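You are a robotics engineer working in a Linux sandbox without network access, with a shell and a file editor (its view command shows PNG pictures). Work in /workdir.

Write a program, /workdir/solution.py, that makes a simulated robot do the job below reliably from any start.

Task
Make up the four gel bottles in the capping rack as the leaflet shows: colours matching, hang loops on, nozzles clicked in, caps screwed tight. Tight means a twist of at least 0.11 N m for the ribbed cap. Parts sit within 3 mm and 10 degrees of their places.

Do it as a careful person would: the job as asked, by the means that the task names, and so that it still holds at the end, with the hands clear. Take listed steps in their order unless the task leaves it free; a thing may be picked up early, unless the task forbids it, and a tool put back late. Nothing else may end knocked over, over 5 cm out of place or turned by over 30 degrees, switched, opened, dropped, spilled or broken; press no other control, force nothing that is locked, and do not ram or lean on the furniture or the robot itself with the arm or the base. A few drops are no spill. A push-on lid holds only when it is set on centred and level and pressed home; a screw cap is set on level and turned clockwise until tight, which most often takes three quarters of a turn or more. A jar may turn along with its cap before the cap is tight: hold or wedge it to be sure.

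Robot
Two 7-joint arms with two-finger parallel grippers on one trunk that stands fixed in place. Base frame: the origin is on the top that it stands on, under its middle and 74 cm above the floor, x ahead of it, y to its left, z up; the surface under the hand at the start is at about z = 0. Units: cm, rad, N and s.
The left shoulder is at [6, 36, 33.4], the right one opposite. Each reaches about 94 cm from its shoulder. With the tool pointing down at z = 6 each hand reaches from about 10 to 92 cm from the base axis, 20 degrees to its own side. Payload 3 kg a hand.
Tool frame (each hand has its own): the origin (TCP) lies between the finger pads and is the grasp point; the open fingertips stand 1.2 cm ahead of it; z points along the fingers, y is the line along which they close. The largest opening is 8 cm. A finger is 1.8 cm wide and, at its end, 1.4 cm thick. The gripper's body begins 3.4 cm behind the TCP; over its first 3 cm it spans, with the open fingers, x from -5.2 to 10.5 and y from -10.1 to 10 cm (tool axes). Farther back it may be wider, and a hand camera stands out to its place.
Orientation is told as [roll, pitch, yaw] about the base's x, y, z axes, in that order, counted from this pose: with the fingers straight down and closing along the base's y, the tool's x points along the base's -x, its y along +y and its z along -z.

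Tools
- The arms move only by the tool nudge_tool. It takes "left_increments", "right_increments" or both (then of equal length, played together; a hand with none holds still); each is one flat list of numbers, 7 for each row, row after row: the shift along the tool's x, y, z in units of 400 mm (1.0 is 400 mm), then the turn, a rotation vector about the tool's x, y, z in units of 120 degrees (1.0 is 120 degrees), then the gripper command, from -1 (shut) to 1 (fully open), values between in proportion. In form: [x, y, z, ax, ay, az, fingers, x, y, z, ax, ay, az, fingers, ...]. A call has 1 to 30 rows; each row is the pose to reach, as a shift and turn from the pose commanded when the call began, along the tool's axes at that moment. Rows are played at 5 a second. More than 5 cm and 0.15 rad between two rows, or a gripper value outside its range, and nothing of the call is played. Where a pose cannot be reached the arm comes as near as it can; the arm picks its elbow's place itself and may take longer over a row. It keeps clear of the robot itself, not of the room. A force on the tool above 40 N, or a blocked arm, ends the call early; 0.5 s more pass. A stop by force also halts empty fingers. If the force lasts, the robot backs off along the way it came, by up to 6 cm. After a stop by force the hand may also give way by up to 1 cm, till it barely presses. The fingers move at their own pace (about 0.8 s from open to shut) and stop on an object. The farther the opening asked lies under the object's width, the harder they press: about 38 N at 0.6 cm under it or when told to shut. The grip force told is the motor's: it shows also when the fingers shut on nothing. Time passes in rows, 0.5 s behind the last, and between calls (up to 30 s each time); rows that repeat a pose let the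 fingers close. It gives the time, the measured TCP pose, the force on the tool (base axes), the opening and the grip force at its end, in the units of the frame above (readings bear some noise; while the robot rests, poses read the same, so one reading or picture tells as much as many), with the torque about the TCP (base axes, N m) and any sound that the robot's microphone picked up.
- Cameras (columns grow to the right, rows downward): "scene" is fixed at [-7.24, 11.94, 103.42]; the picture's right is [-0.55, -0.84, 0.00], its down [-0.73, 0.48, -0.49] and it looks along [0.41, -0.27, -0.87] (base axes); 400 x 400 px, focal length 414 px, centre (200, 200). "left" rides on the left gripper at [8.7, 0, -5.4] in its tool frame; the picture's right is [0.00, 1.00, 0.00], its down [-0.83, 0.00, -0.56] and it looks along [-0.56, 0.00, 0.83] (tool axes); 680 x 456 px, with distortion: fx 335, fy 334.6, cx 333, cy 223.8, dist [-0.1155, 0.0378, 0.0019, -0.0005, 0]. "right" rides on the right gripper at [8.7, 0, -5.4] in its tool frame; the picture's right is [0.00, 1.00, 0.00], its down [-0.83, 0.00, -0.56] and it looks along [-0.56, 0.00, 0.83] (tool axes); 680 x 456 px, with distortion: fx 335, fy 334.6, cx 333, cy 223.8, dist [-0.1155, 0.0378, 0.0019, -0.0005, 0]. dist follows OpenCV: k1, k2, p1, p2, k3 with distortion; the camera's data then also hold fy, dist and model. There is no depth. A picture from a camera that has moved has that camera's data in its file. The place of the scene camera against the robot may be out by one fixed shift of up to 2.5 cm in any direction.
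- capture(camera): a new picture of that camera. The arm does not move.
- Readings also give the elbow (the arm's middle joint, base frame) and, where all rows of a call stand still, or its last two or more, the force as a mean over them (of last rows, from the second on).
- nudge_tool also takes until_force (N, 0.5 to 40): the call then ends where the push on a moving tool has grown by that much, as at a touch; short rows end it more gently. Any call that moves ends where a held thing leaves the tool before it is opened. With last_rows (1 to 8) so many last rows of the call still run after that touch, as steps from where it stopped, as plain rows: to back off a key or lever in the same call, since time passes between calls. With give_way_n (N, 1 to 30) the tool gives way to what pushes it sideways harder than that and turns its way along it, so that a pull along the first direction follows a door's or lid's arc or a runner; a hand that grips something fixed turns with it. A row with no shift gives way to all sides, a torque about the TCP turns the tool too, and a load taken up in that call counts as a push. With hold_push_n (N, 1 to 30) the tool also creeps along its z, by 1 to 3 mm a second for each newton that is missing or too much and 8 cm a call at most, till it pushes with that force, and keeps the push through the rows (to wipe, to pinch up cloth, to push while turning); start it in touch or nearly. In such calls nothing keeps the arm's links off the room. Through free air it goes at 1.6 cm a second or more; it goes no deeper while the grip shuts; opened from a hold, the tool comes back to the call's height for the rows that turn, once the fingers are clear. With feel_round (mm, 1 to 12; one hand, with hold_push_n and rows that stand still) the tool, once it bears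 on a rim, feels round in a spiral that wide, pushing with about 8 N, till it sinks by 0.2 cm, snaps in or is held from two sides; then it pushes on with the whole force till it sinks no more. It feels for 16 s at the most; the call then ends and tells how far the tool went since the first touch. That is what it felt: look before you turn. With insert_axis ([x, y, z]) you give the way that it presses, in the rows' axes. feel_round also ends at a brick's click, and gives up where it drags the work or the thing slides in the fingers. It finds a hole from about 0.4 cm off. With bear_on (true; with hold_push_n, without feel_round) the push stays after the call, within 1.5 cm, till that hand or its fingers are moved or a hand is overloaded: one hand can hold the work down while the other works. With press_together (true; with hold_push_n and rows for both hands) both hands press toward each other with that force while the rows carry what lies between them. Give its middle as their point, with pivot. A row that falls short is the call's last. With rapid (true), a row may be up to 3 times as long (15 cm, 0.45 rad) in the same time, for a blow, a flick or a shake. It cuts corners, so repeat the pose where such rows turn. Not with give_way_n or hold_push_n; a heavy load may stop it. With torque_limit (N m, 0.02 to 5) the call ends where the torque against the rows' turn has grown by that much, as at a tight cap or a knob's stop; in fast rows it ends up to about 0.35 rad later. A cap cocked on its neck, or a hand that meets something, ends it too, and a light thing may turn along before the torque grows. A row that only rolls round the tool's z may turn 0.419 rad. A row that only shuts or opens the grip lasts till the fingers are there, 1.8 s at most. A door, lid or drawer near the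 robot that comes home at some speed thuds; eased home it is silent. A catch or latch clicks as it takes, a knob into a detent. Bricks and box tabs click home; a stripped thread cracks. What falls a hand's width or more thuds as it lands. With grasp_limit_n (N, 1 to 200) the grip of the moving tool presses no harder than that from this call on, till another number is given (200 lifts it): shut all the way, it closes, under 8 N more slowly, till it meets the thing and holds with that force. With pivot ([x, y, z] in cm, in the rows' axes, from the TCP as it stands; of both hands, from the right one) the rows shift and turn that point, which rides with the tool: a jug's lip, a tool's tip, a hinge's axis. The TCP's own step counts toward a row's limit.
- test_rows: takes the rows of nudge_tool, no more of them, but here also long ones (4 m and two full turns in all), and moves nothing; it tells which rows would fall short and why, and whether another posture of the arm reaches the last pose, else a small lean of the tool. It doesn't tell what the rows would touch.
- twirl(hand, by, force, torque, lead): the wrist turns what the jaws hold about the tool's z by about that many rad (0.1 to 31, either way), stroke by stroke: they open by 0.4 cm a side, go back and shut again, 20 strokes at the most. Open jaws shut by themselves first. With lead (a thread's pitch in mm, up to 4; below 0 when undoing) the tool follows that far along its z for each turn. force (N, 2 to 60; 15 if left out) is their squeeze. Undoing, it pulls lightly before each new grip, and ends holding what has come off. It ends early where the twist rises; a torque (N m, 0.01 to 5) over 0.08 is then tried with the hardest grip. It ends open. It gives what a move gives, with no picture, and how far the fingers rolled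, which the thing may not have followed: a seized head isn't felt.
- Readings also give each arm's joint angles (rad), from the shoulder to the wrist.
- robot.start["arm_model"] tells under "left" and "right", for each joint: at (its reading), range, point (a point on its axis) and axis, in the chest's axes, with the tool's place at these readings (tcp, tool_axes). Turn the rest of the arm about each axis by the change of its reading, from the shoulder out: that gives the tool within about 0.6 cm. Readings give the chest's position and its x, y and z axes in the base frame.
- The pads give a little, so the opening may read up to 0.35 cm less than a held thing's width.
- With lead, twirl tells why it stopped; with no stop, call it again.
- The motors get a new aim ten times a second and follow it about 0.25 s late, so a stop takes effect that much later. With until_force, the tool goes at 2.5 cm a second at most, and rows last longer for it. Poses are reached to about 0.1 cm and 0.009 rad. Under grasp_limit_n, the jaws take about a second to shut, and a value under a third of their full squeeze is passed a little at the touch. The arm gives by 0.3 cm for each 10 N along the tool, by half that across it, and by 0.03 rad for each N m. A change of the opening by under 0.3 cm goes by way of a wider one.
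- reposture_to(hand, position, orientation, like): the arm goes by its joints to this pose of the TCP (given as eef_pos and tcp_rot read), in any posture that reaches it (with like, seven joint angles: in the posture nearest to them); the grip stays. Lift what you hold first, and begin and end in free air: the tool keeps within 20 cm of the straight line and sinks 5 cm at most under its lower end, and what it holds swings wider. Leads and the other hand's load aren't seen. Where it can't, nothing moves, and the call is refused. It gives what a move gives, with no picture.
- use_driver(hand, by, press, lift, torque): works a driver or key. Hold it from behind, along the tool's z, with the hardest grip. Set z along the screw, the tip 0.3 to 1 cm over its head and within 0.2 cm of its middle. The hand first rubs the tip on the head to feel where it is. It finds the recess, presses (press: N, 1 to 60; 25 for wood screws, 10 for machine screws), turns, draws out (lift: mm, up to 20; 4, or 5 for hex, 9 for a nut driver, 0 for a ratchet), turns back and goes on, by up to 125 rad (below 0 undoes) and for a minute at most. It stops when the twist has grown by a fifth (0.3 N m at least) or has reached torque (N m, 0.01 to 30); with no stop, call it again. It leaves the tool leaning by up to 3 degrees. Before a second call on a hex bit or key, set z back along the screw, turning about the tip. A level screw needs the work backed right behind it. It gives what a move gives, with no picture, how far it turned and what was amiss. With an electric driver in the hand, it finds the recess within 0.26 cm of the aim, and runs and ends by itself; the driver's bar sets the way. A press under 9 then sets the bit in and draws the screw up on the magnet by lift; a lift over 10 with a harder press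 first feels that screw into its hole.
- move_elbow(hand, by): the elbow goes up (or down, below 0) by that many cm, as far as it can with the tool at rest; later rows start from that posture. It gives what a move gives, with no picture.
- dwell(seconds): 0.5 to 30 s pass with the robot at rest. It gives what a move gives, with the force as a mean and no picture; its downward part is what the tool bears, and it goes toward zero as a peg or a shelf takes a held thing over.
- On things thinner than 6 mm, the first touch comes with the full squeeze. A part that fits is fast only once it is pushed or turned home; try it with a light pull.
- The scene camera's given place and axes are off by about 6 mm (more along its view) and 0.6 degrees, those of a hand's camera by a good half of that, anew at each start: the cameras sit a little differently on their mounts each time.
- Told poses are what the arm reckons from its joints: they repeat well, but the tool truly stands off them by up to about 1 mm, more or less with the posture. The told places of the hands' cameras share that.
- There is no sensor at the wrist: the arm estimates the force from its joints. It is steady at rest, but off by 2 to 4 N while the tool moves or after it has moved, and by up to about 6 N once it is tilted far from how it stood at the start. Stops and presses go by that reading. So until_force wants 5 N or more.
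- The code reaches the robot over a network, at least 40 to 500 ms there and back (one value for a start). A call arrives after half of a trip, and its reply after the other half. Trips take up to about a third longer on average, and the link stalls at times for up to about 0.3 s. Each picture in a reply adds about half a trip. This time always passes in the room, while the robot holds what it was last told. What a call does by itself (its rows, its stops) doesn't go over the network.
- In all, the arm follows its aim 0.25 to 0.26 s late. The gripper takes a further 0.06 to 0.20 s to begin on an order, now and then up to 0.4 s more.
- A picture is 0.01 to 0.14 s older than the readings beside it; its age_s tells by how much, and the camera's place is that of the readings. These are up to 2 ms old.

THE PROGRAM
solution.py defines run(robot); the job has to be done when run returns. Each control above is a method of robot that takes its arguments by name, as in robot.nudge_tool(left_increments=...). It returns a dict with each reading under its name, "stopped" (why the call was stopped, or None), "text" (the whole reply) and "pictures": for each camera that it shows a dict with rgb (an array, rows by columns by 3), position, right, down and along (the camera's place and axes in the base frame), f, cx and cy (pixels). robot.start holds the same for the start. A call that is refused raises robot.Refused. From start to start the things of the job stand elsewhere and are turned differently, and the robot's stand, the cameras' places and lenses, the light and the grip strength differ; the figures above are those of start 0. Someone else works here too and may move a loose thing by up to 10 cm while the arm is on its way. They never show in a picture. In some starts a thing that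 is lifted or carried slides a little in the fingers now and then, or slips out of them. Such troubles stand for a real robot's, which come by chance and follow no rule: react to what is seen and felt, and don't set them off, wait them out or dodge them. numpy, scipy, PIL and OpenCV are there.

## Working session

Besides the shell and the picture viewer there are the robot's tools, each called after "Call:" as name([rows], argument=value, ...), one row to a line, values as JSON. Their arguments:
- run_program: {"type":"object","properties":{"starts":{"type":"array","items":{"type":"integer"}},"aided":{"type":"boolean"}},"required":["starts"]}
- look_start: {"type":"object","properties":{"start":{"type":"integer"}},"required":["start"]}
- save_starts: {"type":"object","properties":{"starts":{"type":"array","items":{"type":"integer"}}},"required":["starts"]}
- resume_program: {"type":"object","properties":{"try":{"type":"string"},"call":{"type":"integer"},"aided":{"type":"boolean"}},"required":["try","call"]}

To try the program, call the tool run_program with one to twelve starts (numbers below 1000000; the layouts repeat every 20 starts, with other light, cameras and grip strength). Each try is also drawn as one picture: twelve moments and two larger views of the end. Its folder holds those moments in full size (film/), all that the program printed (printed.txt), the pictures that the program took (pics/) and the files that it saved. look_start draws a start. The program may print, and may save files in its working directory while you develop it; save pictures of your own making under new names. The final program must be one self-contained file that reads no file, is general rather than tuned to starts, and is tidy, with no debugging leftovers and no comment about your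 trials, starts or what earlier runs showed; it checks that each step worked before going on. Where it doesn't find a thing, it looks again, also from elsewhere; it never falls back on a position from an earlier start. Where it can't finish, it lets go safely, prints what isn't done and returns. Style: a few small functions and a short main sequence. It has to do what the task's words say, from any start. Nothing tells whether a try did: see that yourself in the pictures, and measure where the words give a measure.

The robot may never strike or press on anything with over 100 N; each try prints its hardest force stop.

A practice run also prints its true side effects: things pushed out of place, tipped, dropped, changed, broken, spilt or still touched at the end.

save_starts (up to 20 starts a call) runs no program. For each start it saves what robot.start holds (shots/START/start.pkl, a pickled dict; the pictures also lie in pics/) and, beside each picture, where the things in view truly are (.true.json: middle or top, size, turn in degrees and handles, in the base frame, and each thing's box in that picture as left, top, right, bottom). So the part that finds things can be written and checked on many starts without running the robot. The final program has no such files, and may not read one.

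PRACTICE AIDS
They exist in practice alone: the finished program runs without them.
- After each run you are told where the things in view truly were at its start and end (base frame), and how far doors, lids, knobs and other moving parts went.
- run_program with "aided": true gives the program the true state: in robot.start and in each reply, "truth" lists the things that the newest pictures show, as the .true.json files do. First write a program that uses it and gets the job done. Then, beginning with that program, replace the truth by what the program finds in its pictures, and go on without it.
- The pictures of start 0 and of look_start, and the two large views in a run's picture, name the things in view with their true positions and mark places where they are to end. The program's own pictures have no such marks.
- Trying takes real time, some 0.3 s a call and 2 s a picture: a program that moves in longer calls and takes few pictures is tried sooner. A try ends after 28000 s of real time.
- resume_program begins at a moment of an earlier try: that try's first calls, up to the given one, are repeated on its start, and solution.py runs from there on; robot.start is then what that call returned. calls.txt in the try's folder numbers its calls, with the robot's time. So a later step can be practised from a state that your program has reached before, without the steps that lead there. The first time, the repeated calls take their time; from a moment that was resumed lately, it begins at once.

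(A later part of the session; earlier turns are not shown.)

```bash
cd /workdir; ls; wc -l src/*.py; cat tmp/build.sh; cat tmp/devsol.py; cat solution.py
```

```text
__pycache__
dev.py
devlib.py
devtrace.py
dropx.py
job.py
pics
runs
shots
solution.py
src
src_v1
src_v2
src_v3
start0
tmp
  150 src/a_shapes.py
  366 src/b_vision.py
  168 src/c_arm.py
  319 src/d_bench.py
  505 src/e_job.py
 1508 total
cd /workdir; cat src/[a-z]_*.py > job.py
import sys; sys.path.insert(0,'/workdir')
import importlib, job, dev, devtrace
def run(robot):
    importlib.reload(job); importlib.reload(dev); importlib.reload(devtrace)
    dev.main(job, devtrace, robot)
import sys; sys.path.insert(0,'/workdir')
import importlib, job, dev, devtrace, dropx
def run(robot):
    for m in (job,dev,devtrace,dropx): importlib.reload(m)
    class T:
        @staticmethod
        def install(job,px): devtrace.print=dev.print; devtrace.install(job,px); dropx.install(job,px,None)
    dev.main(job, T, robot)
```

```bash
cd /workdir; cat src/a_shapes.py src/b_vision.py
```

```text
"""Make up four gel bottles in the capping rack: bottles, hang loops, nozzles, caps.

Lengths are in cm and angles in rad. A pose is a 4 x 4 matrix in the base frame. A part's own
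frame has its origin under its middle, z along its axis and x along its longer side.
"""
from contextlib import suppress
from copy import copy
from dataclasses import dataclass, field
from functools import cache, partial
from itertools import permutations, product

import cv2
import numpy as np
from scipy.ndimage import gaussian_filter1d
from scipy.optimize import least_squares
from scipy.spatial.transform import Rotation

PI = np.pi
inv = np.linalg.inv
norm = np.linalg.norm


class Trouble(Exception):
    """A step went wrong; it may be tried again."""


# ---------------------------------------------------------------- poses and shapes

def shift(x=0.0, y=0.0, z=0.0):
    pose = np.eye(4)
    pose[:3, 3] = x, y, z
    return pose


def turn(x=0.0, y=0.0, z=0.0):
    """The pose that turns by a rotation vector."""
    pose = np.eye(4)
    pose[:3, :3] = cv2.Rodrigues(np.array([x, y, z], float))[0]
    return pose


def turn_of(pose):
    return Rotation.from_matrix(pose[:3, :3]).as_rotvec()


def yaw_of(pose):
    return np.arctan2(pose[1, 0], pose[0, 0])


def lean_of(tool):
    """How far the tool leans from straight down, about its closing line; above 0 lifts the camera."""
    return np.arctan2(tool[2, 0], -tool[2, 2])


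def upright(pose):
    return pose[2, 2] > .85


def at_height(pose, z):
    return shift(z=z - pose[2, 3]) @ pose


def carry(pose, points):
    return points @ pose[:3, :3].T + pose[:3, 3]


def nudged(pose, x=0.0, y=0.0, z=0.0, yaw=0.0, roll=0.0, pitch=0.0, about=(0, 0, 0)):
    """The pose shifted along the base's axes and turned round them, about one of its own points."""
    point = carry(pose, np.array(about))
    return shift(*point + (x, y, z)) @ turn(roll, pitch, yaw) @ shift(*-point) @ pose


def beyond(points, size):
    """How far points lie outside a rectangle round the origin."""
    return (abs(points[..., :2]) - np.divide(size, 2)).max(-1)


def best(rated):
    """Of (value, ...) tuples, the one with the highest value."""
    return max(rated, key=lambda entry: entry[0], default=(-9, None))


def solid(*levels, x=0.0, squareness=2.0):
    """Points of a convex body with rounded cross-sections (height, half length, half width)."""
    angles = np.arange(32) * PI / 16
    cos, sin = np.cos(angles), np.sin(angles)
    size = (abs(cos) ** squareness + abs(sin) ** squareness) ** (-1 / squareness)
    return np.vstack([np.c_[x + a * cos * size, b * sin * size, np.full(32, z)] for z, a, b in levels])


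def lathe(*levels, x=0.0):
    return solid(*[(z, radius, radius) for z, radius in levels], x=x)


def corners(low, high):
    return np.array(list(product(*zip(low, high))), float)


@dataclass(frozen=True, eq=False)
class Kind:
    name: str
    solids: list        # convex bodies that make up the outline
    holes: list         # both rims of each hole through a flat part
    height: float
    widths: tuple       # across y and across x, where the fingers hold it
    grip_z: float       # height of the TCP over the part's foot
    entry_z: float      # height of the foot over the table where it first can touch its place
    home_z: float       # the same where it is home
    slack: float        # it has gone in when it is held no higher than this over home
    repeat: float       # it looks the same after this turn; 0 for a round part
    least: float        # least agreement of a view that shows it at home

    @property
    def points(self):
        return np.vstack(self.solids)

    @property
    def middle(self):
        return (self.points.min(0) + self.points.max(0)) / 2

    def resting(self, pose, z):
        """The pose raised or lowered till the part's lowest point is at this height."""
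        return shift(z=z - carry(pose, self.points)[:, 2].min()) @ pose


BOTTLE = Kind('bottle', [solid((0, 1.72, 1.22), (.2, 1.84, 1.34), (4.7, 1.84, 1.34), (5.1, 1.6, 1.1),
                               squareness=3.6), lathe((5.1, .8), (6.8, .8))],
              [], 6.8, (2.7, 3.7), 4.8, 3.2, 1.4, 1.0, PI, -.05)
LOOP = Kind('hang loop', [lathe((0, 1.24), (.4, 1.24)), lathe((0, .85), (.4, .85), x=1.92)],
            [[lathe((z, radius), x=x) for z in (0, .4)] for x, radius in ((0, .87), (1.92, .5))],
            .4, (2.45, 4.0), .7, 8.2, 6.6, 1.15, 2 * PI, .18)
NOZZLE = Kind('nozzle', [lathe((0, .5), (.2, .57), (.7, .57)), lathe((.6, .75), (1.4, .75)),
                         lathe((1.4, .35), (2, .18))], [], 2.0, (1.5,), 1.95, 8.2, 7.6, .45, 0, .25)
CAP = Kind('cap', [lathe((0, 1.18), (2.85, 1.18), (2.9, 1.12))], [], 2.9, (2.36,), 2.45, 9.6, 7.55, .35, 0, .35)
STEPS = (BOTTLE, LOOP, NOZZLE, CAP)
TIGHT_Z = 6.95          # height of a cap's foot when it is screwed down

HUES = {'green': 3.42, 'yellow': -1.44, 'pink': .24, 'purple': 1.29}
WOOD_HUE = -.95
MAT_SIZE, MAT_Z, PEG_Z = (34, 80), .6, 1.4
RACK_SIZE, RACK_Z, POCKETS_Y, PATCH_X = (6.76, 26.92), 3.2, (-9.9, -3.3, 3.3, 9.9), -2.43
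TOOL_DOWN = np.diag([-1.0, 1, -1, 1])
CAMERA_AT, CAMERA_LEAN = np.array([8.7, 0, -5.4]), .59


def finger_boxes(gap):
    """Both fingers at this opening, as (low corner, high corner) in the tool frame."""
    boxes = [((-.9, gap / 2, -.9), (.9, gap / 2 + 1.5, 1.2)), ((-1.1, gap / 2, -3.4), (1.1, gap / 2 + 2.6, -.9))]
    return boxes + [((low[0], -high[1], low[2]), (high[0], -low[1], high[2])) for low, high in boxes]


# ---------------------------------------------------------------- seeing

class View:
    """One picture of a hand camera, with the tool's pose and opening at that moment."""

    def __init__(self, picture, tool, gap, mount):
        self.image = picture['rgb'].astype(np.float32)
        self.lens = np.array([[picture['f'], 0, picture['cx']], [0, picture['fy'], picture['cy']], [0, 0, 1]])
        self.dist = np.array(picture['dist'], float)
        self.told = shift(*picture['position'])
        self.told[:3, :3] = Rotation.from_matrix(np.c_[picture['right'], picture['down'], picture['along']]).as_matrix()
        self.tool = tool
        self.remount(mount)
        self.shown = np.ones(self.image.shape[:2], np.float32)
        self.hide(carry(tool, corners(*box)) for box in finger_boxes(gap))

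    def remount(self, mount):
        self.camera = self.told @ shift(*mount[:3]) @ turn(*mount[3:])

    def project(self, points):
        local = (points - self.camera[:3, 3]) @ self.camera[:3, :3]
        x, y = np.moveaxis(np.clip(local[..., :2] / np.maximum(local[..., 2:], .1), -2.5, 2.5), -1, 0)
        k1, k2, p1, p2, k3 = self.dist
        r2 = x * x + y * y
        radial = 1 + r2 * (k1 + r2 * (k2 + r2 * k3))
        flat = np.stack([x * radial + 2 * p1 * x * y + p2 * (r2 + 2 * x * x),
                         y * radial + p1 * (r2 + 2 * y * y) + 2 * p2 * x * y], -1)
        return flat * np.diag(self.lens)[:2] + self.lens[:2, 2]

    def point_at(self, pixel, z):
        flat = cv2.undistortPoints(np.array([[pixel]], float), self.lens, self.dist).ravel()
        ray = self.camera[:3, :3] @ np.r_[flat, 1]
        return self.camera[:3, 3] + ray * (z - self.camera[2, 3]) / min(ray[2], -.05)

    def sample(self, image, pixels, outside=0):
        return cv2.remap(image, pixels.astype(np.float32), None, cv2.INTER_LINEAR, borderValue=outside)

    def hull(self, points):
        return cv2.convexHull(self.project(points).astype(np.float32))[:, 0]

    def mask(self, outlines):
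        mask = np.zeros(self.image.shape[:2], np.uint8)
        for outline in outlines:
            cv2.fillPoly(mask, [np.round(outline).astype(np.int32)], 1)
        return mask

    def hide(self, bodies):
        """Leave out the pixels in which these convex bodies stand."""
        self.shown = self.shown * (1 - cv2.dilate(self.mask(map(self.hull, bodies)), np.ones((7, 7))))
        self.evidences = {}
        return self

    def without(self, bodies):
        return copy(self).hide(bodies)

    def patch(self, pose, size):
        """Mask of a flat rectangle."""
        side = np.linspace(-.5, .5, 40)
        ring = np.vstack([np.c_[side, side * 0 - .5], np.c_[side * 0 + .5, side]])
        return self.mask([self.project(carry(pose, np.c_[np.vstack([ring, -ring]) * size, np.zeros(160)]))]) > 0

    def segment(self, mat, rack=()):
        """Sort the pixels into the four colours and bare ground, with the mat as the grey reference."""
        smooth = cv2.GaussianBlur(self.image, (0, 0), 1.0)
        logs = np.log(smooth + 4)
        shown, on_rack = self.shown > 0, self.mask(map(self.hull, rack)) > 0
        on_mat = self.patch(mat, MAT_SIZE) & shown & ~on_rack
        grey = logs[on_mat][::7] if on_mat.sum() > 2000 else logs[::5, ::5].reshape(-1, 3)
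        red, green, blue = np.moveaxis(logs - np.median(grey, 0), -1, 0)
        self.chroma = np.dstack([red - green - .045, blue - green + .05])
        self.strength, hue = norm(self.chroma, axis=2), np.arctan2(self.chroma[..., 1], self.chroma[..., 0])

        def tinted(about, within):
            return shown & (self.strength > .1) & (np.cos(hue - about) > np.cos(within))

        wood = tinted(WOOD_HUE, .27) & (self.strength < .4)
        glare = (smooth.max(2) > 248) & ~on_mat & ~on_rack
        self.colours = {name: tinted(about, .4) & ~wood & ~glare for name, about in HUES.items()}
        plain = ~np.any(list(self.colours.values()), 0)
        self.ground = np.where(on_rack, .3 * plain, wood | (plain & on_mat & (green < .4)))
        self.whitish = plain & on_mat & ~wood & (green > .6)
        self.evidences = {}
        return self

    def evidence(self, kind, colour):
        """For each pixel, from 1 (shows such a part) to -1 (can't): bottles are pale, the rest vivid."""
        key = kind is BOTTLE, colour
        if key not in self.evidences:
            if kind is BOTTLE:
                tint = self.colours[colour] * np.clip((.42 - self.strength) / .1, -.5, 1) + .4 * self.whitish
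            else:
                tint = self.colours[colour] * np.clip((self.strength - .17) / .1, -.3, 1) - .4 * self.whitish
            self.evidences[key] = np.float32(tint - self.ground) * self.shown
        return self.evidences[key]

    def seek_edges(self, pixels, normals, reach):
        """The strongest edge within reach along each normal, and a weight for it."""
        steps = np.arange(-reach - 2, reach + 2.01, .5)
        lines = pixels[:, None] + steps[:, None] * normals[:, None]
        along = normals[:, None, ::-1] * (1, -1)
        profile = sum(self.sample(self.image, lines + k * along) for k in (-1.3, 0, 1.3)) / 3
        slope = norm(gaussian_filter1d(profile, 1.7, axis=1, order=1), axis=2)
        best = 2 + (slope * np.exp(-.5 * (steps / reach) ** 2))[:, 2:-2].argmax(1)
        rows = np.arange(len(best))[:, None]
        for _ in range(2):
            best = np.clip(best - 1 + slope[rows, best[:, None] + (-1, 0, 1)].argmax(1), 1, len(steps) - 2)
        before, peak, after = slope[rows, best[:, None] + (-1, 0, 1)].T
        offset = steps[best] + .25 * np.clip((after - before) / (2 * peak - before - after + 1e-9), -2, 2)
        weight = np.minimum(peak / 3, 1) * (self.sample(self.shown, lines).min(1) > .5)
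        return pixels + offset[:, None] * normals, weight


def fit_edges(views, edges_of, pose_of, start, prior, reaches):
    """Move a model until its edges lie on those in the pictures.

    pose_of(values) gives the model's pose, edges_of(view, pose) its edge points with their normals
    in the picture, and prior(values) further residuals. Returns the values and the share of edge
    points that fit.
    """
    values = np.array(start, float)
    for reach in reaches:
        pose, found = pose_of(values), []
        for view in views:
            points, normals = edges_of(view, pose)
            found.append((view, points, normals, *view.seek_edges(view.project(carry(pose, points)), normals, reach)))

        def misses(trial):
            moved = pose_of(trial)
            return np.concatenate([((view.project(carry(moved, points)) - edges) * normals).sum(1) * weight
                                   for view, points, normals, edges, weight in found])

        def residuals(trial):
            scale = max(.5, reach / 4)
            miss = misses(trial) / scale
            return np.r_[scale * np.sign(miss) * np.sqrt(np.log1p(miss ** 2)), prior(trial)]

        values = least_squares(residuals, values, max_nfev=25).x
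    weights = np.concatenate([entry[-1] for entry in found])
    return values, (weights * (abs(misses(values)) < weights)).sum() / (weights.sum() + 10)


def rack_edges(view, pose):
    """The edges on the rack's top: its rim, the pockets and the colour patches."""
    outlines = [(0, 0, RACK_SIZE[0] / 2, RACK_SIZE[1] / 2, .4, 12, 40)]
    for y in POCKETS_Y:
        outlines += [(0, y, 1.42, 1.92, .8, 4, 6), (PATCH_X, y, .555, 1.4, .25, 3, 6)]
    edges = []
    for (x, y, half_x, half_y, corner, count_x, count_y), side in product(outlines, (1, -1)):
        edges += [(x + side * half_x, y + u * (half_y - corner), 0, 0, 1, 0) for u in np.linspace(-1, 1, count_y)]
        edges += [(x + u * (half_x - corner), y + side * half_y, 0, 1, 0, 0) for u in np.linspace(-1, 1, count_x)]
    points, tangents = np.hsplit(np.array(edges), 2)
    along = view.project(carry(pose, points + .01 * tangents)) - view.project(carry(pose, points))
    return points, along[:, ::-1] * (-1, 1) / (norm(along, axis=1, keepdims=True) + 1e-9)


def part_edges(kind, view, pose):
    """Points of a part's outline as this view sees it, with their normals in the picture."""
    edges = [np.zeros(5)]   # weightless stand-in for a part that is out of view
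    for group, inside in [(kind.solids, -1)] + [(rims, 1) for rims in kind.holes]:
        hulls = [view.hull(carry(pose, body)) for body in group]
        for body, own in zip(group, hulls):
            pixels = view.project(carry(pose, body)).astype(np.float32)
            order = cv2.convexHull(pixels, returnPoints=False).ravel()
            for a, b in zip(order, np.roll(order, -1)):
                side = pixels[b] - pixels[a]
                count = max(1, int(norm(side) / 2.5))
                for u in (np.arange(count) + .5) / count:
                    pixel = (pixels[a] + u * side).tolist()
                    if all(hull is own or inside * cv2.pointPolygonTest(hull, pixel, True) > 2 + 1.5 * inside
                           for hull in hulls):
                        edges.append([*body[a] + u * (body[b] - body[a]), *side[::-1] * (1, -1) / (norm(side) + 1e-9)])
    return np.hsplit(np.array(edges), [3])


def find_rectangle(views, size, z, contrast, yaws):
    """Pose of a bright (contrast 1) or dark (-1) rectangle lying at height z."""
    cell = .25
    grid = np.stack(np.meshgrid(np.arange(0, 70, cell), np.arange(-70, 70, cell), z, indexing='ij'), -1)[:, :, 0]
    seen = [view.sample(view.shown, view.project(grid)) for view in views]
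    logs = [view.sample(np.log(view.image.mean(2) + 4), view.project(grid)) for view in views]
    weight = (sum(seen) > .99).astype(np.float32)
    mosaic = sum(a * b for a, b in zip(seen, logs)) / np.maximum(sum(seen), .5) * weight
    half = int(max(size) / 2 / cell) + 12
    offsets = np.stack(np.meshgrid(*[np.arange(-half, half + 1) * cell] * 2, indexing='ij'), -1)

    def mean_over(area):
        total, count = (cv2.filter2D(layer, -1, area.astype(np.float32), borderType=cv2.BORDER_CONSTANT)
                        for layer in (mosaic, weight))
        return total / np.maximum(count, 1), np.clip(count / area.sum(), 0, 1)

    best = (-np.inf, None)
    for yaw in yaws:
        out = beyond(offsets @ turn(z=yaw)[:2, :2], size)
        (inner, share), (outer, _) = mean_over((out <= 0) & (out > -1.5)), mean_over((out > 0) & (out < 1.5))
        score = contrast * (inner - outer) * share ** .5
        if score.max() > best[0]:
            best = score.max(), shift(*grid.reshape(-1, 3)[score.argmax()]) @ turn(z=yaw)
    return best[1] if best[0] > .4 else None


def fit_rack(views, rack, reaches=(5, 3, 2)):
    def pose_of(values):
        return nudged(rack, *values)

    values, share = fit_edges(views, rack_edges, pose_of, np.zeros(4), lambda values: values * (2, 2, 5, 50), reaches)
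    return pose_of(values), share


def fit_mount(views, rack):
    """How the camera truly sits on the hand, from views of the rack taken from several sides."""
    def pose_of(values):
        for view in views:
            view.remount(values[3:])
        return nudged(rack, values[0], values[1], 0, values[2])

    values, share = fit_edges(views, rack_edges, pose_of, np.zeros(9),
                              lambda values: values[3:] * np.repeat([2, 100], 3), (14, 9, 6, 4, 3, 2, 2))
    return pose_of(values), values[3:], share


def silhouette(view, kind, pose, margin):
    """A window of the picture round a part, the part's mask in it, and its whole area."""
    hulls = [view.hull(carry(pose, body)) for body in kind.solids]
    size = np.array(view.image.shape[1::-1])
    low = np.clip(np.vstack(hulls).min(0).astype(int) - margin, 0, size - 1)
    high = np.clip(np.vstack(hulls).max(0).astype(int) + margin + 2, low + 1, size)

    def filled(outline):
        blank = np.zeros((high - low)[::-1], np.uint8)
        return cv2.fillConvexPoly(blank, ((outline - low) * 16).astype(np.int32), 1, shift=4) > 0

    inside = np.any([filled(hull) for hull in hulls], 0)
    for rims in kind.holes:
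        inside &= ~np.all([filled(view.hull(carry(pose, rim))) for rim in rims], 0)
    return np.s_[low[1]:high[1], low[0]:high[0]], inside, max(inside.sum(), .7 * max(map(cv2.contourArea, hulls)), 1)


def agreement(view, kind, colour, pose):
    """From 1 where the view shows just this part in this pose, over 0 (can't tell), to -1."""
    margin = 2 + int(.3 * view.lens[0, 0] / norm(pose[:3, 3] - view.camera[:3, 3]))
    window, inside, area = silhouette(view, kind, pose, margin)
    around = cv2.dilate(np.uint8(inside), np.ones((3, 3)), iterations=margin) > inside
    evidence = view.evidence(kind, colour)[window]
    return evidence[inside].sum() / area - .7 * np.maximum(evidence[around], 0).sum() / max(around.sum(), 10)


def blob_centres(view, kind, colour):
    mask = ((view.evidence(kind, colour) > .5) & view.colours[colour]).astype(np.uint8)
    mask = cv2.morphologyEx(cv2.morphologyEx(mask, cv2.MORPH_OPEN, np.ones((3, 3))), cv2.MORPH_CLOSE, np.ones((5, 5)))
    _, _, stats, centres = cv2.connectedComponentsWithStats(mask)
    return centres[1:][stats[1:, cv2.CC_STAT_AREA] > (100 if kind is BOTTLE else 30)]


def support(views, kind, colour, pose):
    """The views' summed agreement with a pose; clear views count most."""
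    values = np.array([agreement(view, kind, colour, pose) for view in views])
    return values @ abs(values)


def turns(kind, pose):
    """The turn about the upright after which a part in this pose looks the same; 0 if it always does."""
    return kind.repeat if abs(pose[2, 2]) > .5 else 2 * PI


def freedoms(kind, pose, free):
    """The ways of moving (x, y, z, yaw, roll, pitch) left to a part that is free, or else rests on something level."""
    return np.eye(6)[[0, 1, 2, 3, 4, 5] if free else [0, 1, 3] if turns(kind, pose) else [0, 1]]


def climb(rate, kind, pose, free=False):
    """Move a part step by step while its rating grows; returns the rating and the pose."""
    value, moves = rate(pose), freedoms(kind, pose, free) * (1, 1, 1, .7, .5, .5)
    for step in (.5, .25, .1):
        for _ in range(5 + 5 * free):
            trials = [nudged(pose, *step * move, about=kind.middle) for move in np.vstack([moves, -moves])]
            better = best((rate(trial), trial) for trial in trials)
            if better[0] <= value:
                break
            value, pose = better
    return value, pose


def locate(views, kind, colour, rest, allowed):
    """The best support that the views give to a part that rests in this way, and its pose there."""
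    def rate(pose):
        return support(views, kind, colour, pose) if allowed(pose) else -9

    starts = []
    for view in views:
        for pixel in blob_centres(view, kind, colour):
            centre = view.point_at(pixel, carry(rest, kind.middle)[2])
            poses = [turn(z=yaw) @ rest for yaw in np.arange(0, turns(kind, rest) or .1, PI / 4)]
            poses = [shift(*centre - carry(pose, kind.middle)) @ pose for pose in poses]
            starts.append(best((agreement(view, kind, colour, pose), pose) for pose in poses if allowed(pose)))
    starts = sorted((pose for value, pose in starts if value > -.1), key=rate)
    return best(climb(rate, kind, pose) for pose in starts[-4:])


def refine(views, kind, pose, free=False):
    """Fit a part's outline to the views; returns its pose and the share that fits."""
    moves = freedoms(kind, pose, free)

    def pose_of(values):
        return nudged(pose, *values @ moves, about=kind.middle * (0, 0, 1))

    values, share = fit_edges(views, partial(part_edges, kind), pose_of, np.zeros(len(moves)),
                              lambda values: values, (8, 5, 3, 2.5))
    return pose_of(values), share


def identify(views, kind, colour, poses):
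    """Of these resting poses, refined, the one that suits the views best, unless a leaning one does far better."""
    rate = partial(support, views, kind, colour)

    def rated(pose, free):
        pose, share = refine(views, kind, pose, free)
        return share + rate(pose) / len(views) - .15 * free, pose

    poses = poses + [nudged(pose, yaw=PI, about=kind.middle) for pose in poses if not upright(pose)]
    fits = sorted((rated(pose, False) for pose in poses), key=lambda fit: -fit[0])
    if len(views) > 2:
        fits += [rated(climb(rate, kind, pose, True)[1], True) for _, pose in fits[:4]]
    return best(fits)


def hollowness(views, pose):
    """Above 0 if the views show a cap's dark opening at what this pose takes for its top."""
    total = 0
    for view, (z, outward) in product(views, ((CAP.height, 1), (0, -1))):
        sight = view.camera[:3, 3] - carry(pose, np.array([0, 0, z]))
        if outward * sight @ pose[:3, 2] > .35 * norm(sight):
            rim, bore = (np.median(view.sample(view.image, view.project(carry(pose, lathe((z, radius))))[None]).sum(2))
                         for radius in (1, .5))
            total += outward * (np.log((rim + 1) / (bore + 1)) - .15)
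    return total


def fit_held(view, kind, colour, pose):
    """Fit a vivid part that may have slid between the pads, or a loop that may have tipped and turned too.

    Returns its pose and the share of its outline that fits.
    """
    pads = carry(pose, np.array([0, 0, kind.grip_z - .5]))
    closing, up = view.tool[:3, 1], pose[:3, 2]
    votes = 2 * view.evidence(kind, colour).clip(0, 1) - view.shown
    turns = product(np.arange(-4, 5) * .15, (0, -.2, .2)) if kind is LOOP else [(0, 0)]

    def pose_of(values):
        x, y, z, pitch, yaw = values
        moved = shift(*pads + x * np.cross(closing, up) + y * closing + z * up)
        return moved @ turn(*pitch * closing) @ shift(*-pads) @ pose @ turn(z=yaw)

    def prior(values):
        return values * ((40, 40, 3, 3, 3) if kind is LOOP else (40, 10, 3, 1000, 1000))

    def likelihood(values):
        window, inside, _ = silhouette(view, kind, pose_of(values), 0)
        return votes[window][inside].sum() - 20 * norm(prior(values))

    values = max((np.r_[0, 0, z, angles] for angles, z in product(turns, np.arange(-5, 5) * .2)), key=likelihood)
    tinted = copy(view)
    tinted.image = 80 * view.chroma
    for picture, reaches in ((tinted, (8, 5, 3)), (view, (2, 2))):
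        values, share = fit_edges([picture], partial(part_edges, kind), pose_of, values, prior, reaches)
    return pose_of(values * (1, 0, 1, 1, 1)), share
```

```bash
cd /workdir; cat src/c_arm.py src/d_bench.py
```

```text
# ---------------------------------------------------------------- the arms

GRIP_FORCE = 32
HAND_BOXES = [((-2.5, -10.1, -11), (2.5, 10.1, -3.4)), ((-5.2, -1.7, -9), (0, 1.7, -4.3)),
              ((7, -1.8, -8.5), (10.6, 1.8, -3.6)), ((0, -2, -11), (10.6, 2, -6))]


class Arm:
    """One arm: its kinematics, its last readings and its plain moves."""

    def __init__(self, robot, side):
        self.robot, self.side, self.sign = robot, side, 1 if side == 'left' else -1
        model, chest = robot.start['arm_model'][side], shift(*robot.start['chest position'])
        chest[:3, :3] = np.transpose(robot.start['chest axes'])
        self.zero, self.limits = np.array(model['at']), np.array(model['range'])
        self.pivots = carry(chest, np.array(model['point']))
        self.axes = np.array(model['axis']) @ chest[:3, :3].T
        self.axes /= norm(self.axes, axis=1, keepdims=True)
        self.tip = chest @ shift(*model['tcp'])
        self.tip[:3, :3] = Rotation.from_matrix(chest[:3, :3] @ np.transpose(model['tool_axes'])).as_matrix()
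        self.mount = np.zeros(6)    # correction of the camera's told pose
        self.rack = None            # the rack's pose as this arm reckons it
        self.load = None            # points of the held part, in the tool frame
        self.clicked = False        # a click was heard since the fingers last shut
        self.fingers = 1.0
        self.note(robot.start)
        self.aim = self.tool

    def forward(self, joints):
        """The tool's pose, and a point on each joint's axis with its direction."""
        turns = Rotation.from_rotvec(self.axes * (joints - self.zero)[:, None]).as_matrix()
        pose, pivots, axes = np.eye(4), [], []
        for pivot, axis, rotation in zip(self.pivots, self.axes, turns):
            pivots.append(carry(pose, pivot))
            axes.append(pose[:3, :3] @ axis)
            pose[:3, 3] += pose[:3, :3] @ (pivot - rotation @ pivot)
            pose[:3, :3] = pose[:3, :3] @ rotation
        return pose @ self.tip, np.array(pivots), np.array(axes)

    def solve(self, tool, near=None, spare=0.0):
        """Joint angles for a pose, elbow up and inside their ranges with something to spare, or None."""
        out = carry(tool, np.array([0, 0, -20.6])) - self.pivots[1]
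        if not 22 < norm(out) < 83:
            return None
        bearing = np.arctan2(out[1], out[0])
        roll = self.sign * (np.arctan2(-tool[0, 1], tool[1, 1]) - bearing)
        middle = self.limits[6].mean()
        roll = (roll - middle + PI) % (2 * PI) + middle - PI
        joints = np.array([-self.sign * bearing, .3, 0, 2.1, 0, .8, roll] if near is None else near)
        for _ in range(20):
            pose, pivots, axes = self.forward(joints)
            error = np.r_[(tool - pose)[:3, 3] / 40, cv2.Rodrigues((tool @ inv(pose))[:3, :3])[0].ravel()]
            if norm(error) < 5e-4:
                room = min(*np.ptp(self.limits, axis=1) / 2 - abs(joints - self.limits.mean(1)) - .04,
                           joints[3] - .55, joints[5] - .2, 1.55 - abs(joints[4]))
                return joints if room > spare else None
            jacobian = np.vstack([np.cross(axes, pose[:3, 3] - pivots).T / 40, axes.T]) * (1, 1, 0, 1, 1, 1, 1)
            step = jacobian.T @ np.linalg.solve(jacobian @ jacobian.T + 1e-4 * np.eye(6), error)
            joints = joints + step * min(1, .6 / abs(step).max())
        return None

    def links(self, joints):
        """The tool's pose, and spheres (x, y, z, radius) round the links from the elbow on."""
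        tool, pivots, axes = self.forward(joints)
        elbow, wrist, inward = pivots[3], pivots[5], -self.sign * axes[5]
        return tool, np.array([[*centre, radius] for centre, radius in [
            (elbow + 4.5 * axes[3], 7.5), (elbow - 4.5 * axes[3], 7.5), (pivots[2], 7),
            (.7 * elbow + .3 * wrist, 7), (.35 * elbow + .65 * wrist + 6 * inward, 6.5),
            (wrist + 7 * inward, 6.5), (wrist, 6.5),
            (carry(tool, np.array([0, 0, -22])), 5.8), (carry(tool, np.array([0, 0, -14])), 5.3)]])

    def column(self):
        """Spheres round the upright foot of the arm."""
        return np.array([[*self.pivots[1][:2], z, 7.5] for z in range(0, 36, 5)])

    def body(self):
        """Spheres round the whole arm as it stands, for the other one to keep clear of."""
        tool, pivots, axes = self.forward(self.joints)
        upper = [[*pivots[1] + side * 5.5 * axes[1], 7.5] for side in (1, -1)] + [[*pivots[1:3].mean(0), 7.5]]
        hand = carry(tool, np.vstack([corners(*box) for box in HAND_BOXES + finger_boxes(self.gap)]))
        return np.vstack([self.column(), upper, self.links(self.joints)[1], np.c_[hand, np.full(len(hand), 2)]])

    def note(self, reply):
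        self.reply = reply
        self.joints = np.array(reply[self.side + '_joint angles'], float)
        self.gap = reply[self.side + '_finger_gap']
        self.tool = shift(*reply[self.side + '_eef_pos'])
        self.tool[:3, :3] = Rotation.from_euler('xyz', reply[self.side + '_tcp_rot']).as_matrix() @ TOOL_DOWN[:3, :3]

    def call(self, control, **arguments):
        """Use one of the robot's controls; returns why it stopped early, or ''."""
        try:
            self.note(getattr(self.robot, control)(**arguments))
        except self.robot.Refused as refusal:
            raise Trouble(f'the {self.side} arm refused a move: {refusal}') from None
        self.clicked |= 'snap' in self.reply['text']
        self.aim = self.tool.copy()
        return self.reply['stopped'] or ''

    def swing(self, tool, joints):
        """Go to a pose by the joints, through free air; returns False if the robot finds no way."""
        angles = Rotation.from_matrix((tool @ TOOL_DOWN)[:3, :3]).as_euler('xyz')
        try:
            stopped = self.call('reposture_to', hand=self.side, position=tool[:3, 3].tolist(),
                                orientation=angles.tolist(), like=joints.tolist())
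        except Trouble:
            return False
        if stopped:
            raise Trouble(stopped)
        self.aim = tool
        return True

    def play(self, tool, step=2.5, rest=0, **options):
        """Send the rows of one straight move; returns whether a touch ended it."""
        start, way = self.aim, inv(self.aim) @ tool
        count = int(np.clip(np.ceil(max(norm(way[:3, 3]) / step, norm(turn_of(way)) / .12)), 1, 30 - rest))
        last = np.r_[way[:3, 3] / 40, turn_of(way) / np.radians(120)]
        rows = [[*last * min(k / count, 1), self.fingers] for k in range(1, count + rest + 1)]
        stopped = self.call('nudge_tool', **{self.side + '_increments': np.ravel(rows).tolist()}, **options)
        if not stopped:
            self.aim = tool
        elif 'asked' not in stopped:
            raise Trouble(stopped)
        else:   # after a touch the robot's aim stays on the line of the move
            line = (tool - start)[:3, 3]
            self.aim[:3, 3] = start[:3, 3] + line * ((self.tool - start)[:3, 3] @ line) / (line @ line + 1e-9)
        return bool(stopped)

    def distance(self, tool):
        return norm((self.tool - tool)[:3, 3])

    def move(self, tool):
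        """Go straight to a pose through free air."""
        for _ in range(2):
            self.play(tool)
            if self.distance(tool) < .2:
                return
            self.aim = self.tool
        if self.distance(tool) > .5:
            raise Trouble(f'the {self.side} arm fell short of {tool[:3, 3].round(1)}')

    def touch(self, tool, force=8, step=.2):
        """Go slowly towards a pose; returns whether something was met on the way."""
        return self.play(tool, step, until_force=force) or self.distance(tool) > .3

    def rise_to(self, z):
        if z > self.tool[2, 3] + .1:
            self.move(at_height(self.aim, z))

    def open(self, gap):
        self.fingers, self.load = min(gap / 4 - 1, 1), None
        if abs(self.gap - gap) > .2:
            self.play(self.aim, rest=1)

    def shut(self):
        self.fingers, self.clicked = -1.0, False
        self.play(self.aim, rest=1, grasp_limit_n=GRIP_FORCE)

    def twirl(self, by, **options):
        """Turn a cap stroke by stroke, following its thread; returns why it stopped."""
        stopped = self.call('twirl', hand=self.side, by=by, force=20, lead=2.5 * np.sign(by), **options)
        self.fingers = self.gap / 4 - 1
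        return stopped

    def look(self):
        return View(self.robot.capture(camera=self.side)['pictures'][self.side], self.tool, self.gap, self.mount)


# ---------------------------------------------------------------- the bench and the planning

LEAST_CLEARANCE = .25
FINGER_PLAY = 1.1
HOVER_Z = 12
HOOK_TILT = .5
HOME_YAWS = {BOTTLE: (PI / 2, -PI / 2), LOOP: (.07,)}    # the loop turns back a little with its cap


@dataclass(eq=False)
class Part:
    kind: Kind
    colour: str
    pose: np.ndarray = None     # None while it is held or not found
    done: bool = False
    moves: int = 0              # how often it has been set down on the mat
    unsure: bool = False        # it may have fallen over since it was last examined
    sent: 'Plan' = None         # the plan by which it last got as far as the rack
    failures: list = field(default_factory=list)    # plans that went wrong

    def __str__(self):
        return f'{self.colour} {self.kind.name}'

    def bodies(self):
        return [carry(self.pose, body) for body in self.kind.solids]

    def floor(self):
        """Height of the surface below it."""
        lowest = carry(self.pose, self.kind.points)[:, 2].min()
        return RACK_Z if lowest > RACK_Z - .4 else MAT_Z if lowest > MAT_Z / 2 else 0

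    def maybe_home(self):
        """Whether it was taken to its place and has not been seen elsewhere since."""
        return self.sent is not None and (
            self.pose is None or self.pose[2, 2] > .98 and norm((self.pose - self.sent.goal)[:3, 3]) < .6)


@dataclass
class Plan:
    part: Part
    arm: Arm
    grasp: np.ndarray           # the tool's pose in the part's frame
    width: float
    cost: float
    homing: bool                # the part goes home, not just to a better place on the mat
    goal: np.ndarray = None
    tilt: float = 0.0           # further lean of the tool that the work at the goal needs
    room: float = 0.0           # clearance of the hand on its way down to the part
    held: np.ndarray = None     # the grasp as the part now sits in the fingers
    inside: bool = False        # the part was felt to go in
    clicked: bool = False       # the part was heard to click in


def swings(pose, tool):
    """The turns about the closing line by which the tool can stand a fallen part up, or nearly so.

    A part that is upside down only gets as far as lying on its side.
    """
    lean, full = lean_of(tool), np.arctan2(np.cross(pose[:3, 2], (0, 0, 1)) @ tool[:3, 1], pose[2, 2])
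    if pose[2, 2] < -.5:
        full = np.sign(.23 - lean if pose[2, 2] < -.95 else full) * (abs(full) - PI / 2)
    shorts = (0, .15, .26, .33, .5)[:4 if pose[2, 2] > -.5 else 5]
    return [swing for swing in full - np.sign(full) * np.array(shorts) if -.8 < lean + swing < 1.3]


def box_distance(boxes, pose, spheres):
    """Least distance from boxes, given in the frame of a pose, to spheres; below 0 where they overlap."""
    centres = carry(inv(pose), spheres[:, :3])
    near = norm(centres, axis=1) < 22 + spheres[:, 3]
    low, high = np.array(boxes).transpose(1, 0, 2)[:, :, None]
    out = np.maximum(low - centres[near], centres[near] - high)
    return (norm(np.maximum(out, 0), axis=2) + np.minimum(out.max(2), 0) - spheres[near, 3]).min(initial=9)


class Bench:
    """What is known of the work place, and moves that keep clear of it."""

    def __init__(self, robot):
        self.arms = Arm(robot, 'right'), Arm(robot, 'left')
        self.parts = [Part(kind, colour) for kind in STEPS for colour in HUES]
        self.mat = None
        self.pockets = {}       # colour: y along the rack
        self.pegs = []
        self.upset = False      # something has gone wrong, so that parts may have fallen over
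        self.active = self.arms[0]

    def other(self, arm):
        return self.arms[arm is self.arms[0]]

    def note_mishap(self, plan):
        """From now on parts may have fallen over, and a falling part may have turned the loops in the rack."""
        plan.part.failures.append(plan)
        self.upset = plan.part.unsure = True
        for part in self.parts:
            part.unsure |= part.done and part.kind is LOOP and plan.part.kind is not BOTTLE

    def obstacles(self, arm, ignore=()):
        """Spheres for the robot's other members, and points for all that stands on the mat."""
        points = [body[::2] for part in self.parts if part.pose is not None and part not in ignore
                  for body in part.bodies()]
        points += [carry(peg, lathe((0, 1.1), (.8, .7))[::4]) for peg in self.pegs
                   if all(part.pose is None or norm((part.pose - peg)[:2, 3]) > 1 for part in ignore)]
        rack = arm.rack if arm.rack is not None else self.other(arm).rack
        if rack is not None:
            z = -1 if ignore and ignore[0].pose is not None and ignore[0].floor() == RACK_Z else 0
            grid = product(np.linspace(-.5, .5, 8) * RACK_SIZE[0], np.linspace(-.5, .5, 36) * RACK_SIZE[1], [z])
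            points.append(carry(rack, np.array(list(grid))))
        points = np.vstack(points + [np.zeros((0, 3))])
        trunk = [(0, 0, 2, 5.3), (3.5, 0, 10, 3.5)] + [(0, 0, z, 2.5) for z in range(8, 100, 4)]
        members = np.vstack([trunk, arm.column(), self.other(arm).body()]) + (0, 0, 0, .7)
        return np.vstack([members, np.c_[points, np.zeros(len(points))]])

    def room_distance(self, points):
        """Distance to the side wall, the back wall, the leaflet that leans on it and the shelf above."""
        x, y, z = (points - ((30.9, -6.6, 0) if self.mat is None else (*self.mat[:2, 3], 0))).T
        return np.min([59.5 - y, 37.5 - x, .58 * z - .815 * (x - 18.2),
                       np.hypot(np.maximum(15 - x, 0), np.maximum(73 - z, 0))], 0)

    def hand_clearance(self, tool, gap, obstacles, load=None):
        boxes = HAND_BOXES + finger_boxes(gap) + ([] if load is None else [(load.min(0), load.max(0))])
        outer = carry(tool, np.vstack([corners(*box) for box in HAND_BOXES]))
        return min(box_distance(boxes, tool, obstacles), self.room_distance(outer).min(), outer[:, 2].min() - MAT_Z)

    def link_clearance(self, spheres, obstacles):
        apart = norm(spheres[:, None, :3] - obstacles[:, :3], axis=2) - spheres[:, 3:] - obstacles[:, 3]
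        return min(apart.min(), (self.room_distance(spheres[:, :3]) - spheres[:, 3]).min() - 1)

    def reaches(self, arm, tool, obstacles):
        """Whether the arm can come straight down to this pose from the hover height."""
        joints = None
        for z in np.linspace(0, max(HOVER_Z + 5 - tool[2, 3], 0), 3):
            joints = arm.solve(nudged(tool, z=z), joints, spare=.04)
            if joints is None or self.link_clearance(arm.links(joints)[1], obstacles) < 0:
                return False
        return True

    def travel(self, arm, tool):
        """Take an arm to a pose in free air, by way of other points if need be."""
        obstacles = self.obstacles(arm)
        hubs = [shift(x, y * arm.sign, z) @ TOOL_DOWN for x, y, z in ((44, 31, 32), (41, 10, 25), (35, -8, 22))]
        poses = [arm.tool, tool, nudged(arm.tool, z=5 * (arm.tool[2, 3] < 30)), nudged(tool, z=5), nudged(tool, 5, 0, 3)] + hubs
        postures = [arm.joints] + [arm.solve(pose) for pose in poses[1:]]

        def clearance(joints):
            pose, spheres = arm.links(joints)
            return min(self.hand_clearance(pose, arm.gap, obstacles, arm.load), self.link_clearance(spheres, obstacles))

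        @cache
        def clear(a, b):
            if postures[a] is None or postures[b] is None:
                return False
            least = min([.8] + [clearance(postures[end]) - .15 for end in {a, b} & {0, 1}])
            count = 2 + int(max(abs(postures[b] - postures[a]) * (35, 35, 20, 25, 10, 10, 6)))
            return (b != 1 or clearance(postures[1]) > -1) and all(
                clearance(joints) >= least for joints in np.linspace(postures[a], postures[b], count))

        here, refused = 0, set()
        while here != 1:
            routes = ((here, *via, 1) for count in range(4) for via in permutations(range(2, len(poses)), count))
            route = next((route for route in routes if here not in route[1:] and
                          all(leg not in refused and clear(*leg) for leg in zip(route, route[1:]))), None)
            if route is None:
                raise Trouble(f'the {arm.side} arm has no clear way to {tool[:3, 3].round(1)}')
            if arm.swing(poses[route[1]], postures[route[1]]):
                here = route[1]
            else:
                refused.add(route[:2])

    def approach(self, arm, tool):
        """Travel to a pose unless the arm is about there."""
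        if arm.distance(tool) > 1 or norm(turn_of(inv(arm.tool) @ tool)) > .7:
            self.travel(arm, tool)

    def parking(self, arm):
        return shift(32, 35 * arm.sign, 53) @ turn(z=-arm.sign * PI / 2) @ TOOL_DOWN

    def park(self, arm):
        self.approach(arm, self.parking(arm))

    def engage(self, arm):
        """One arm works at a time; the other waits out of the way."""
        self.park(self.other(arm))
        self.active = arm
        return arm

    def obstacles_when_engaged(self, arm, ignore):
        other = self.other(arm)
        joints, other.joints = other.joints, other.solve(self.parking(other))
        obstacles = self.obstacles(arm, ignore)
        other.joints = joints
        return obstacles

    def descent_clearance(self, tool, width, obstacles):
        return min(self.hand_clearance(nudged(tool, z=z), width + FINGER_PLAY, obstacles) for z in (0, 2.5, 5, 9))

    def grasps(self, part, homing):
        """Ways to hold a part, as (cost, grasp, width)."""
        kind = part.kind
        if not upright(part.pose):
            yield from self.fallen_grasps(part)
            return
        if kind is BOTTLE:
            sides = [(turn(z=k * PI / 2), kind.widths[k % 2], 2.5 * (k % 2)) for k in range(4)]
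        elif kind is LOOP:
            sides = [(turn(z=k * PI + off), kind.widths[0], 8 * abs(off)) for k in (0, 1) for off in np.arange(-3, 4) * .15]
            sides += [(shift(kind.middle[0]) @ turn(z=k * PI / 2), kind.widths[1], 6) for k in (1, -1) if not homing]
        else:
            sides = [(turn(z=k * PI / 12), kind.widths[0], 0) for k in range(24)]
        height = max(kind.grip_z, part.floor() + 1.27 - part.pose[2, 3])
        for (side, width, cost), lean in product(sides, (0, .15, -.15, .3, -.3, .45, -.45, .6, .75)):
            z = height + 1.2 * (np.cos(lean) - 1) + .6 * abs(np.sin(lean))
            yield cost + 12 * abs(lean), side @ shift(z=z) @ turn(y=lean) @ TOOL_DOWN, width

    def fallen_grasps(self, part):
        """Ways to hold a fallen part across; those that lean far let the hand swing it up."""
        kind, axis = part.kind, part.pose[:3, 2]
        spots = {BOTTLE: ((3.8, None, 0), (1.4, None, 2), (6.1, 1.6, 4))}.get(kind, [(.8 * kind.grip_z, None, 0)])
        yaws = np.arctan2(axis[1], axis[0]) + np.arange(0, 2 * PI, PI if axis[2] > -.95 else PI / 6)
        for (along, width, cost), yaw, lean in product(spots, yaws, (-.42, -.3, 0, .3, .55, .8, .88)):
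            point = carry(part.pose, np.array([0, 0, along]))
            tool = shift(*point[:2], max(point[2] + .6, part.floor() + 1.6)) @ turn(z=yaw) @ turn(y=lean) @ TOOL_DOWN
            grasp, swing = inv(part.pose) @ tool, swings(part.pose, tool)
            cost += 2 + 4 * abs(lean + swing[0] / 2 - .23) if swing else 12 + 4 * abs(lean)
            yield cost, grasp, width or kind.widths[0 if abs(grasp[1, 1]) > .9 else -1]

    def home(self, part, arm):
        return arm.rack @ shift(0, self.pockets[part.colour], part.kind.home_z - RACK_Z)

    def homes(self, part, arm, grasp):
        """The poses that a part may have at home, each with a tilt of the tool."""
        place = self.home(part, arm)
        yaws = np.array([0, 6, 1, 5, 7, 11, 2, 4, 8, 10, 3, 9]) * PI / 6 - yaw_of(grasp)
        tilts = {LOOP: sorted((-HOOK_TILT, HOOK_TILT), key=lambda tilt: abs(lean_of(grasp) + tilt + .05)),
                 CAP: [-lean_of(grasp)]}.get(part.kind, [0])
        return [(place @ turn(z=yaw), tilt) for yaw, tilt in product(HOME_YAWS.get(part.kind, yaws), tilts)]

    def free_places(self, part):
        """Places on the mat with room around them, where both arms reach well."""
        places = np.array(list(product(np.arange(-12, 13, 3), np.arange(-30, 31, 3)))) + self.mat[:2, 3]
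        room = norm(places[:, None] - self.obstacles(self.active, [part])[:, :2], axis=2).min(1)
        return places[np.argsort(norm(places - (42, 0), axis=1) / 10 - np.minimum(room, 8))[:6]]

    def set_downs(self, plan, places, obstacles):
        """The poses in which a part may be left at these places: upright, or else with room to right it."""
        part, attitudes = plan.part, [np.eye(4)]
        if part.pose is not None and not upright(part.pose):
            tool = part.pose @ plan.grasp
            attitudes = [turn(*swing * tool[:3, 1]) @ part.pose for swing in swings(part.pose, tool)]
        for attitude, place, k in product(attitudes or [part.pose], places, range(8)):
            pose = shift(*place) @ turn(z=k * PI / 4) @ shift(*-attitude[:3, 3]) @ attitude
            pose = part.kind.resting(pose, MAT_Z)
            if attitudes or self.can_right(plan.arm, Part(part.kind, part.colour, pose), obstacles):
                yield pose, 0

    def can_right(self, arm, part, obstacles):
        return any(cost < 4 and self.descent_clearance(part.pose @ grasp, width, obstacles) > .5 and
                   self.reaches(arm, part.pose @ grasp, obstacles) for cost, grasp, width in self.fallen_grasps(part))

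    def find_goal(self, plan, goals, obstacles):
        """Give the plan the first of these goals that its grasp suits; returns whether there is one."""
        for goal, tilt in goals:
            tools = [goal @ plan.grasp] + [nudged(goal, z=1) @ plan.grasp @ turn(y=tilt)] * bool(tilt)
            if all(self.descent_clearance(tool, plan.width, obstacles) > LEAST_CLEARANCE and
                   self.reaches(plan.arm, tool, obstacles) for tool in tools):
                plan.goal, plan.tilt = goal, tilt
                return True
        return False

    def stack_under(self, part):
        return [other for other in self.parts if other.colour == part.colour and other.done and other is not part]

    def plan(self, part, homing, least=LEAST_CLEARANCE):
        """The best arm and grasp that both pick the part up and bring it to a goal, or None."""
        if homing and (part.pose[2, 2] < .999 or part.floor() == RACK_Z):
            return None
        plans, around = [], {}
        for arm in self.arms:
            around[arm] = [self.obstacles_when_engaged(arm, [part] + more)
                           for more in ([], self.stack_under(part) * homing)]
            reach = norm(part.pose[:2, 3] - arm.pivots[1, :2])
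            for cost, grasp, width in self.grasps(part, homing):
                cost += (arm is not self.active) + max(reach - 66, 0) / 4 + 4 * part.moves * (not homing)
                cost += sum(1 + 3 * (norm((failed.grasp - grasp)[:3, :3]) < .5)
                            for failed in part.failures if failed.arm is arm)
                plans.append(Plan(part, arm, grasp, width, cost, homing))
        best, places = None, self.free_places(part)
        for plan in sorted(plans, key=lambda plan: plan.cost):
            if best and plan.cost >= best.cost:
                break
            tool, (at_start, at_goal) = part.pose @ plan.grasp, around[plan.arm]
            plan.room = self.descent_clearance(tool, plan.width, at_start)
            plan.cost += 5 * max(1 - plan.room, 0) + 6 * (box_distance(HAND_BOXES, tool, self.other(plan.arm).column()) < 2.6)
            if plan.room > least and not (best and plan.cost >= best.cost) and self.reaches(plan.arm, tool, at_start):
                goals = self.homes(part, plan.arm, plan.grasp) if homing else self.set_downs(plan, places, at_goal)
                best = plan if self.find_goal(plan, goals, at_goal) else best
        return best

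    def gets_hemmed_in(self, part):
        """Whether the part will be out of reach once the others of its step and before stand in the rack."""
        later = copy(self)
        later.parts = [part] + [
            Part(other.kind, other.colour, self.home(other, self.active) @ turn(z=HOME_YAWS.get(other.kind, [0])[0]), True)
            for other in self.parts if other is not part and STEPS.index(other.kind) <= STEPS.index(part.kind)]
        return not (later.plan(part, homing=True) or later.plan(part, homing=False))

    def choose(self, parts):
        """A part that has fallen on the rack, else the easiest to bring home, else one to move or clear away."""
        loose = [part for part in self.parts if part.pose is not None and not part.done]
        parts = [part for part in parts if part in loose]
        near = [[other for other in loose if other not in parts and
                 any(norm((other.pose - part.pose)[:2, 3]) < reach for part in parts)] for reach in (5, 12)]
        on_rack = [part for part in loose if beyond(carry(inv(self.active.rack), part.pose[:3, 3]), RACK_SIZE) < 0]
        for group, *how in ((on_rack, False), (parts, True), (parts, False), (near[0], False), (parts, False, -.3),
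                            (near[1], False)):
            plans = list(filter(None, (self.plan(part, *how) for part in group)))
            if plans:
                return min(plans, key=lambda plan: plan.cost)
        raise Trouble('no part of this step can be reached')
```

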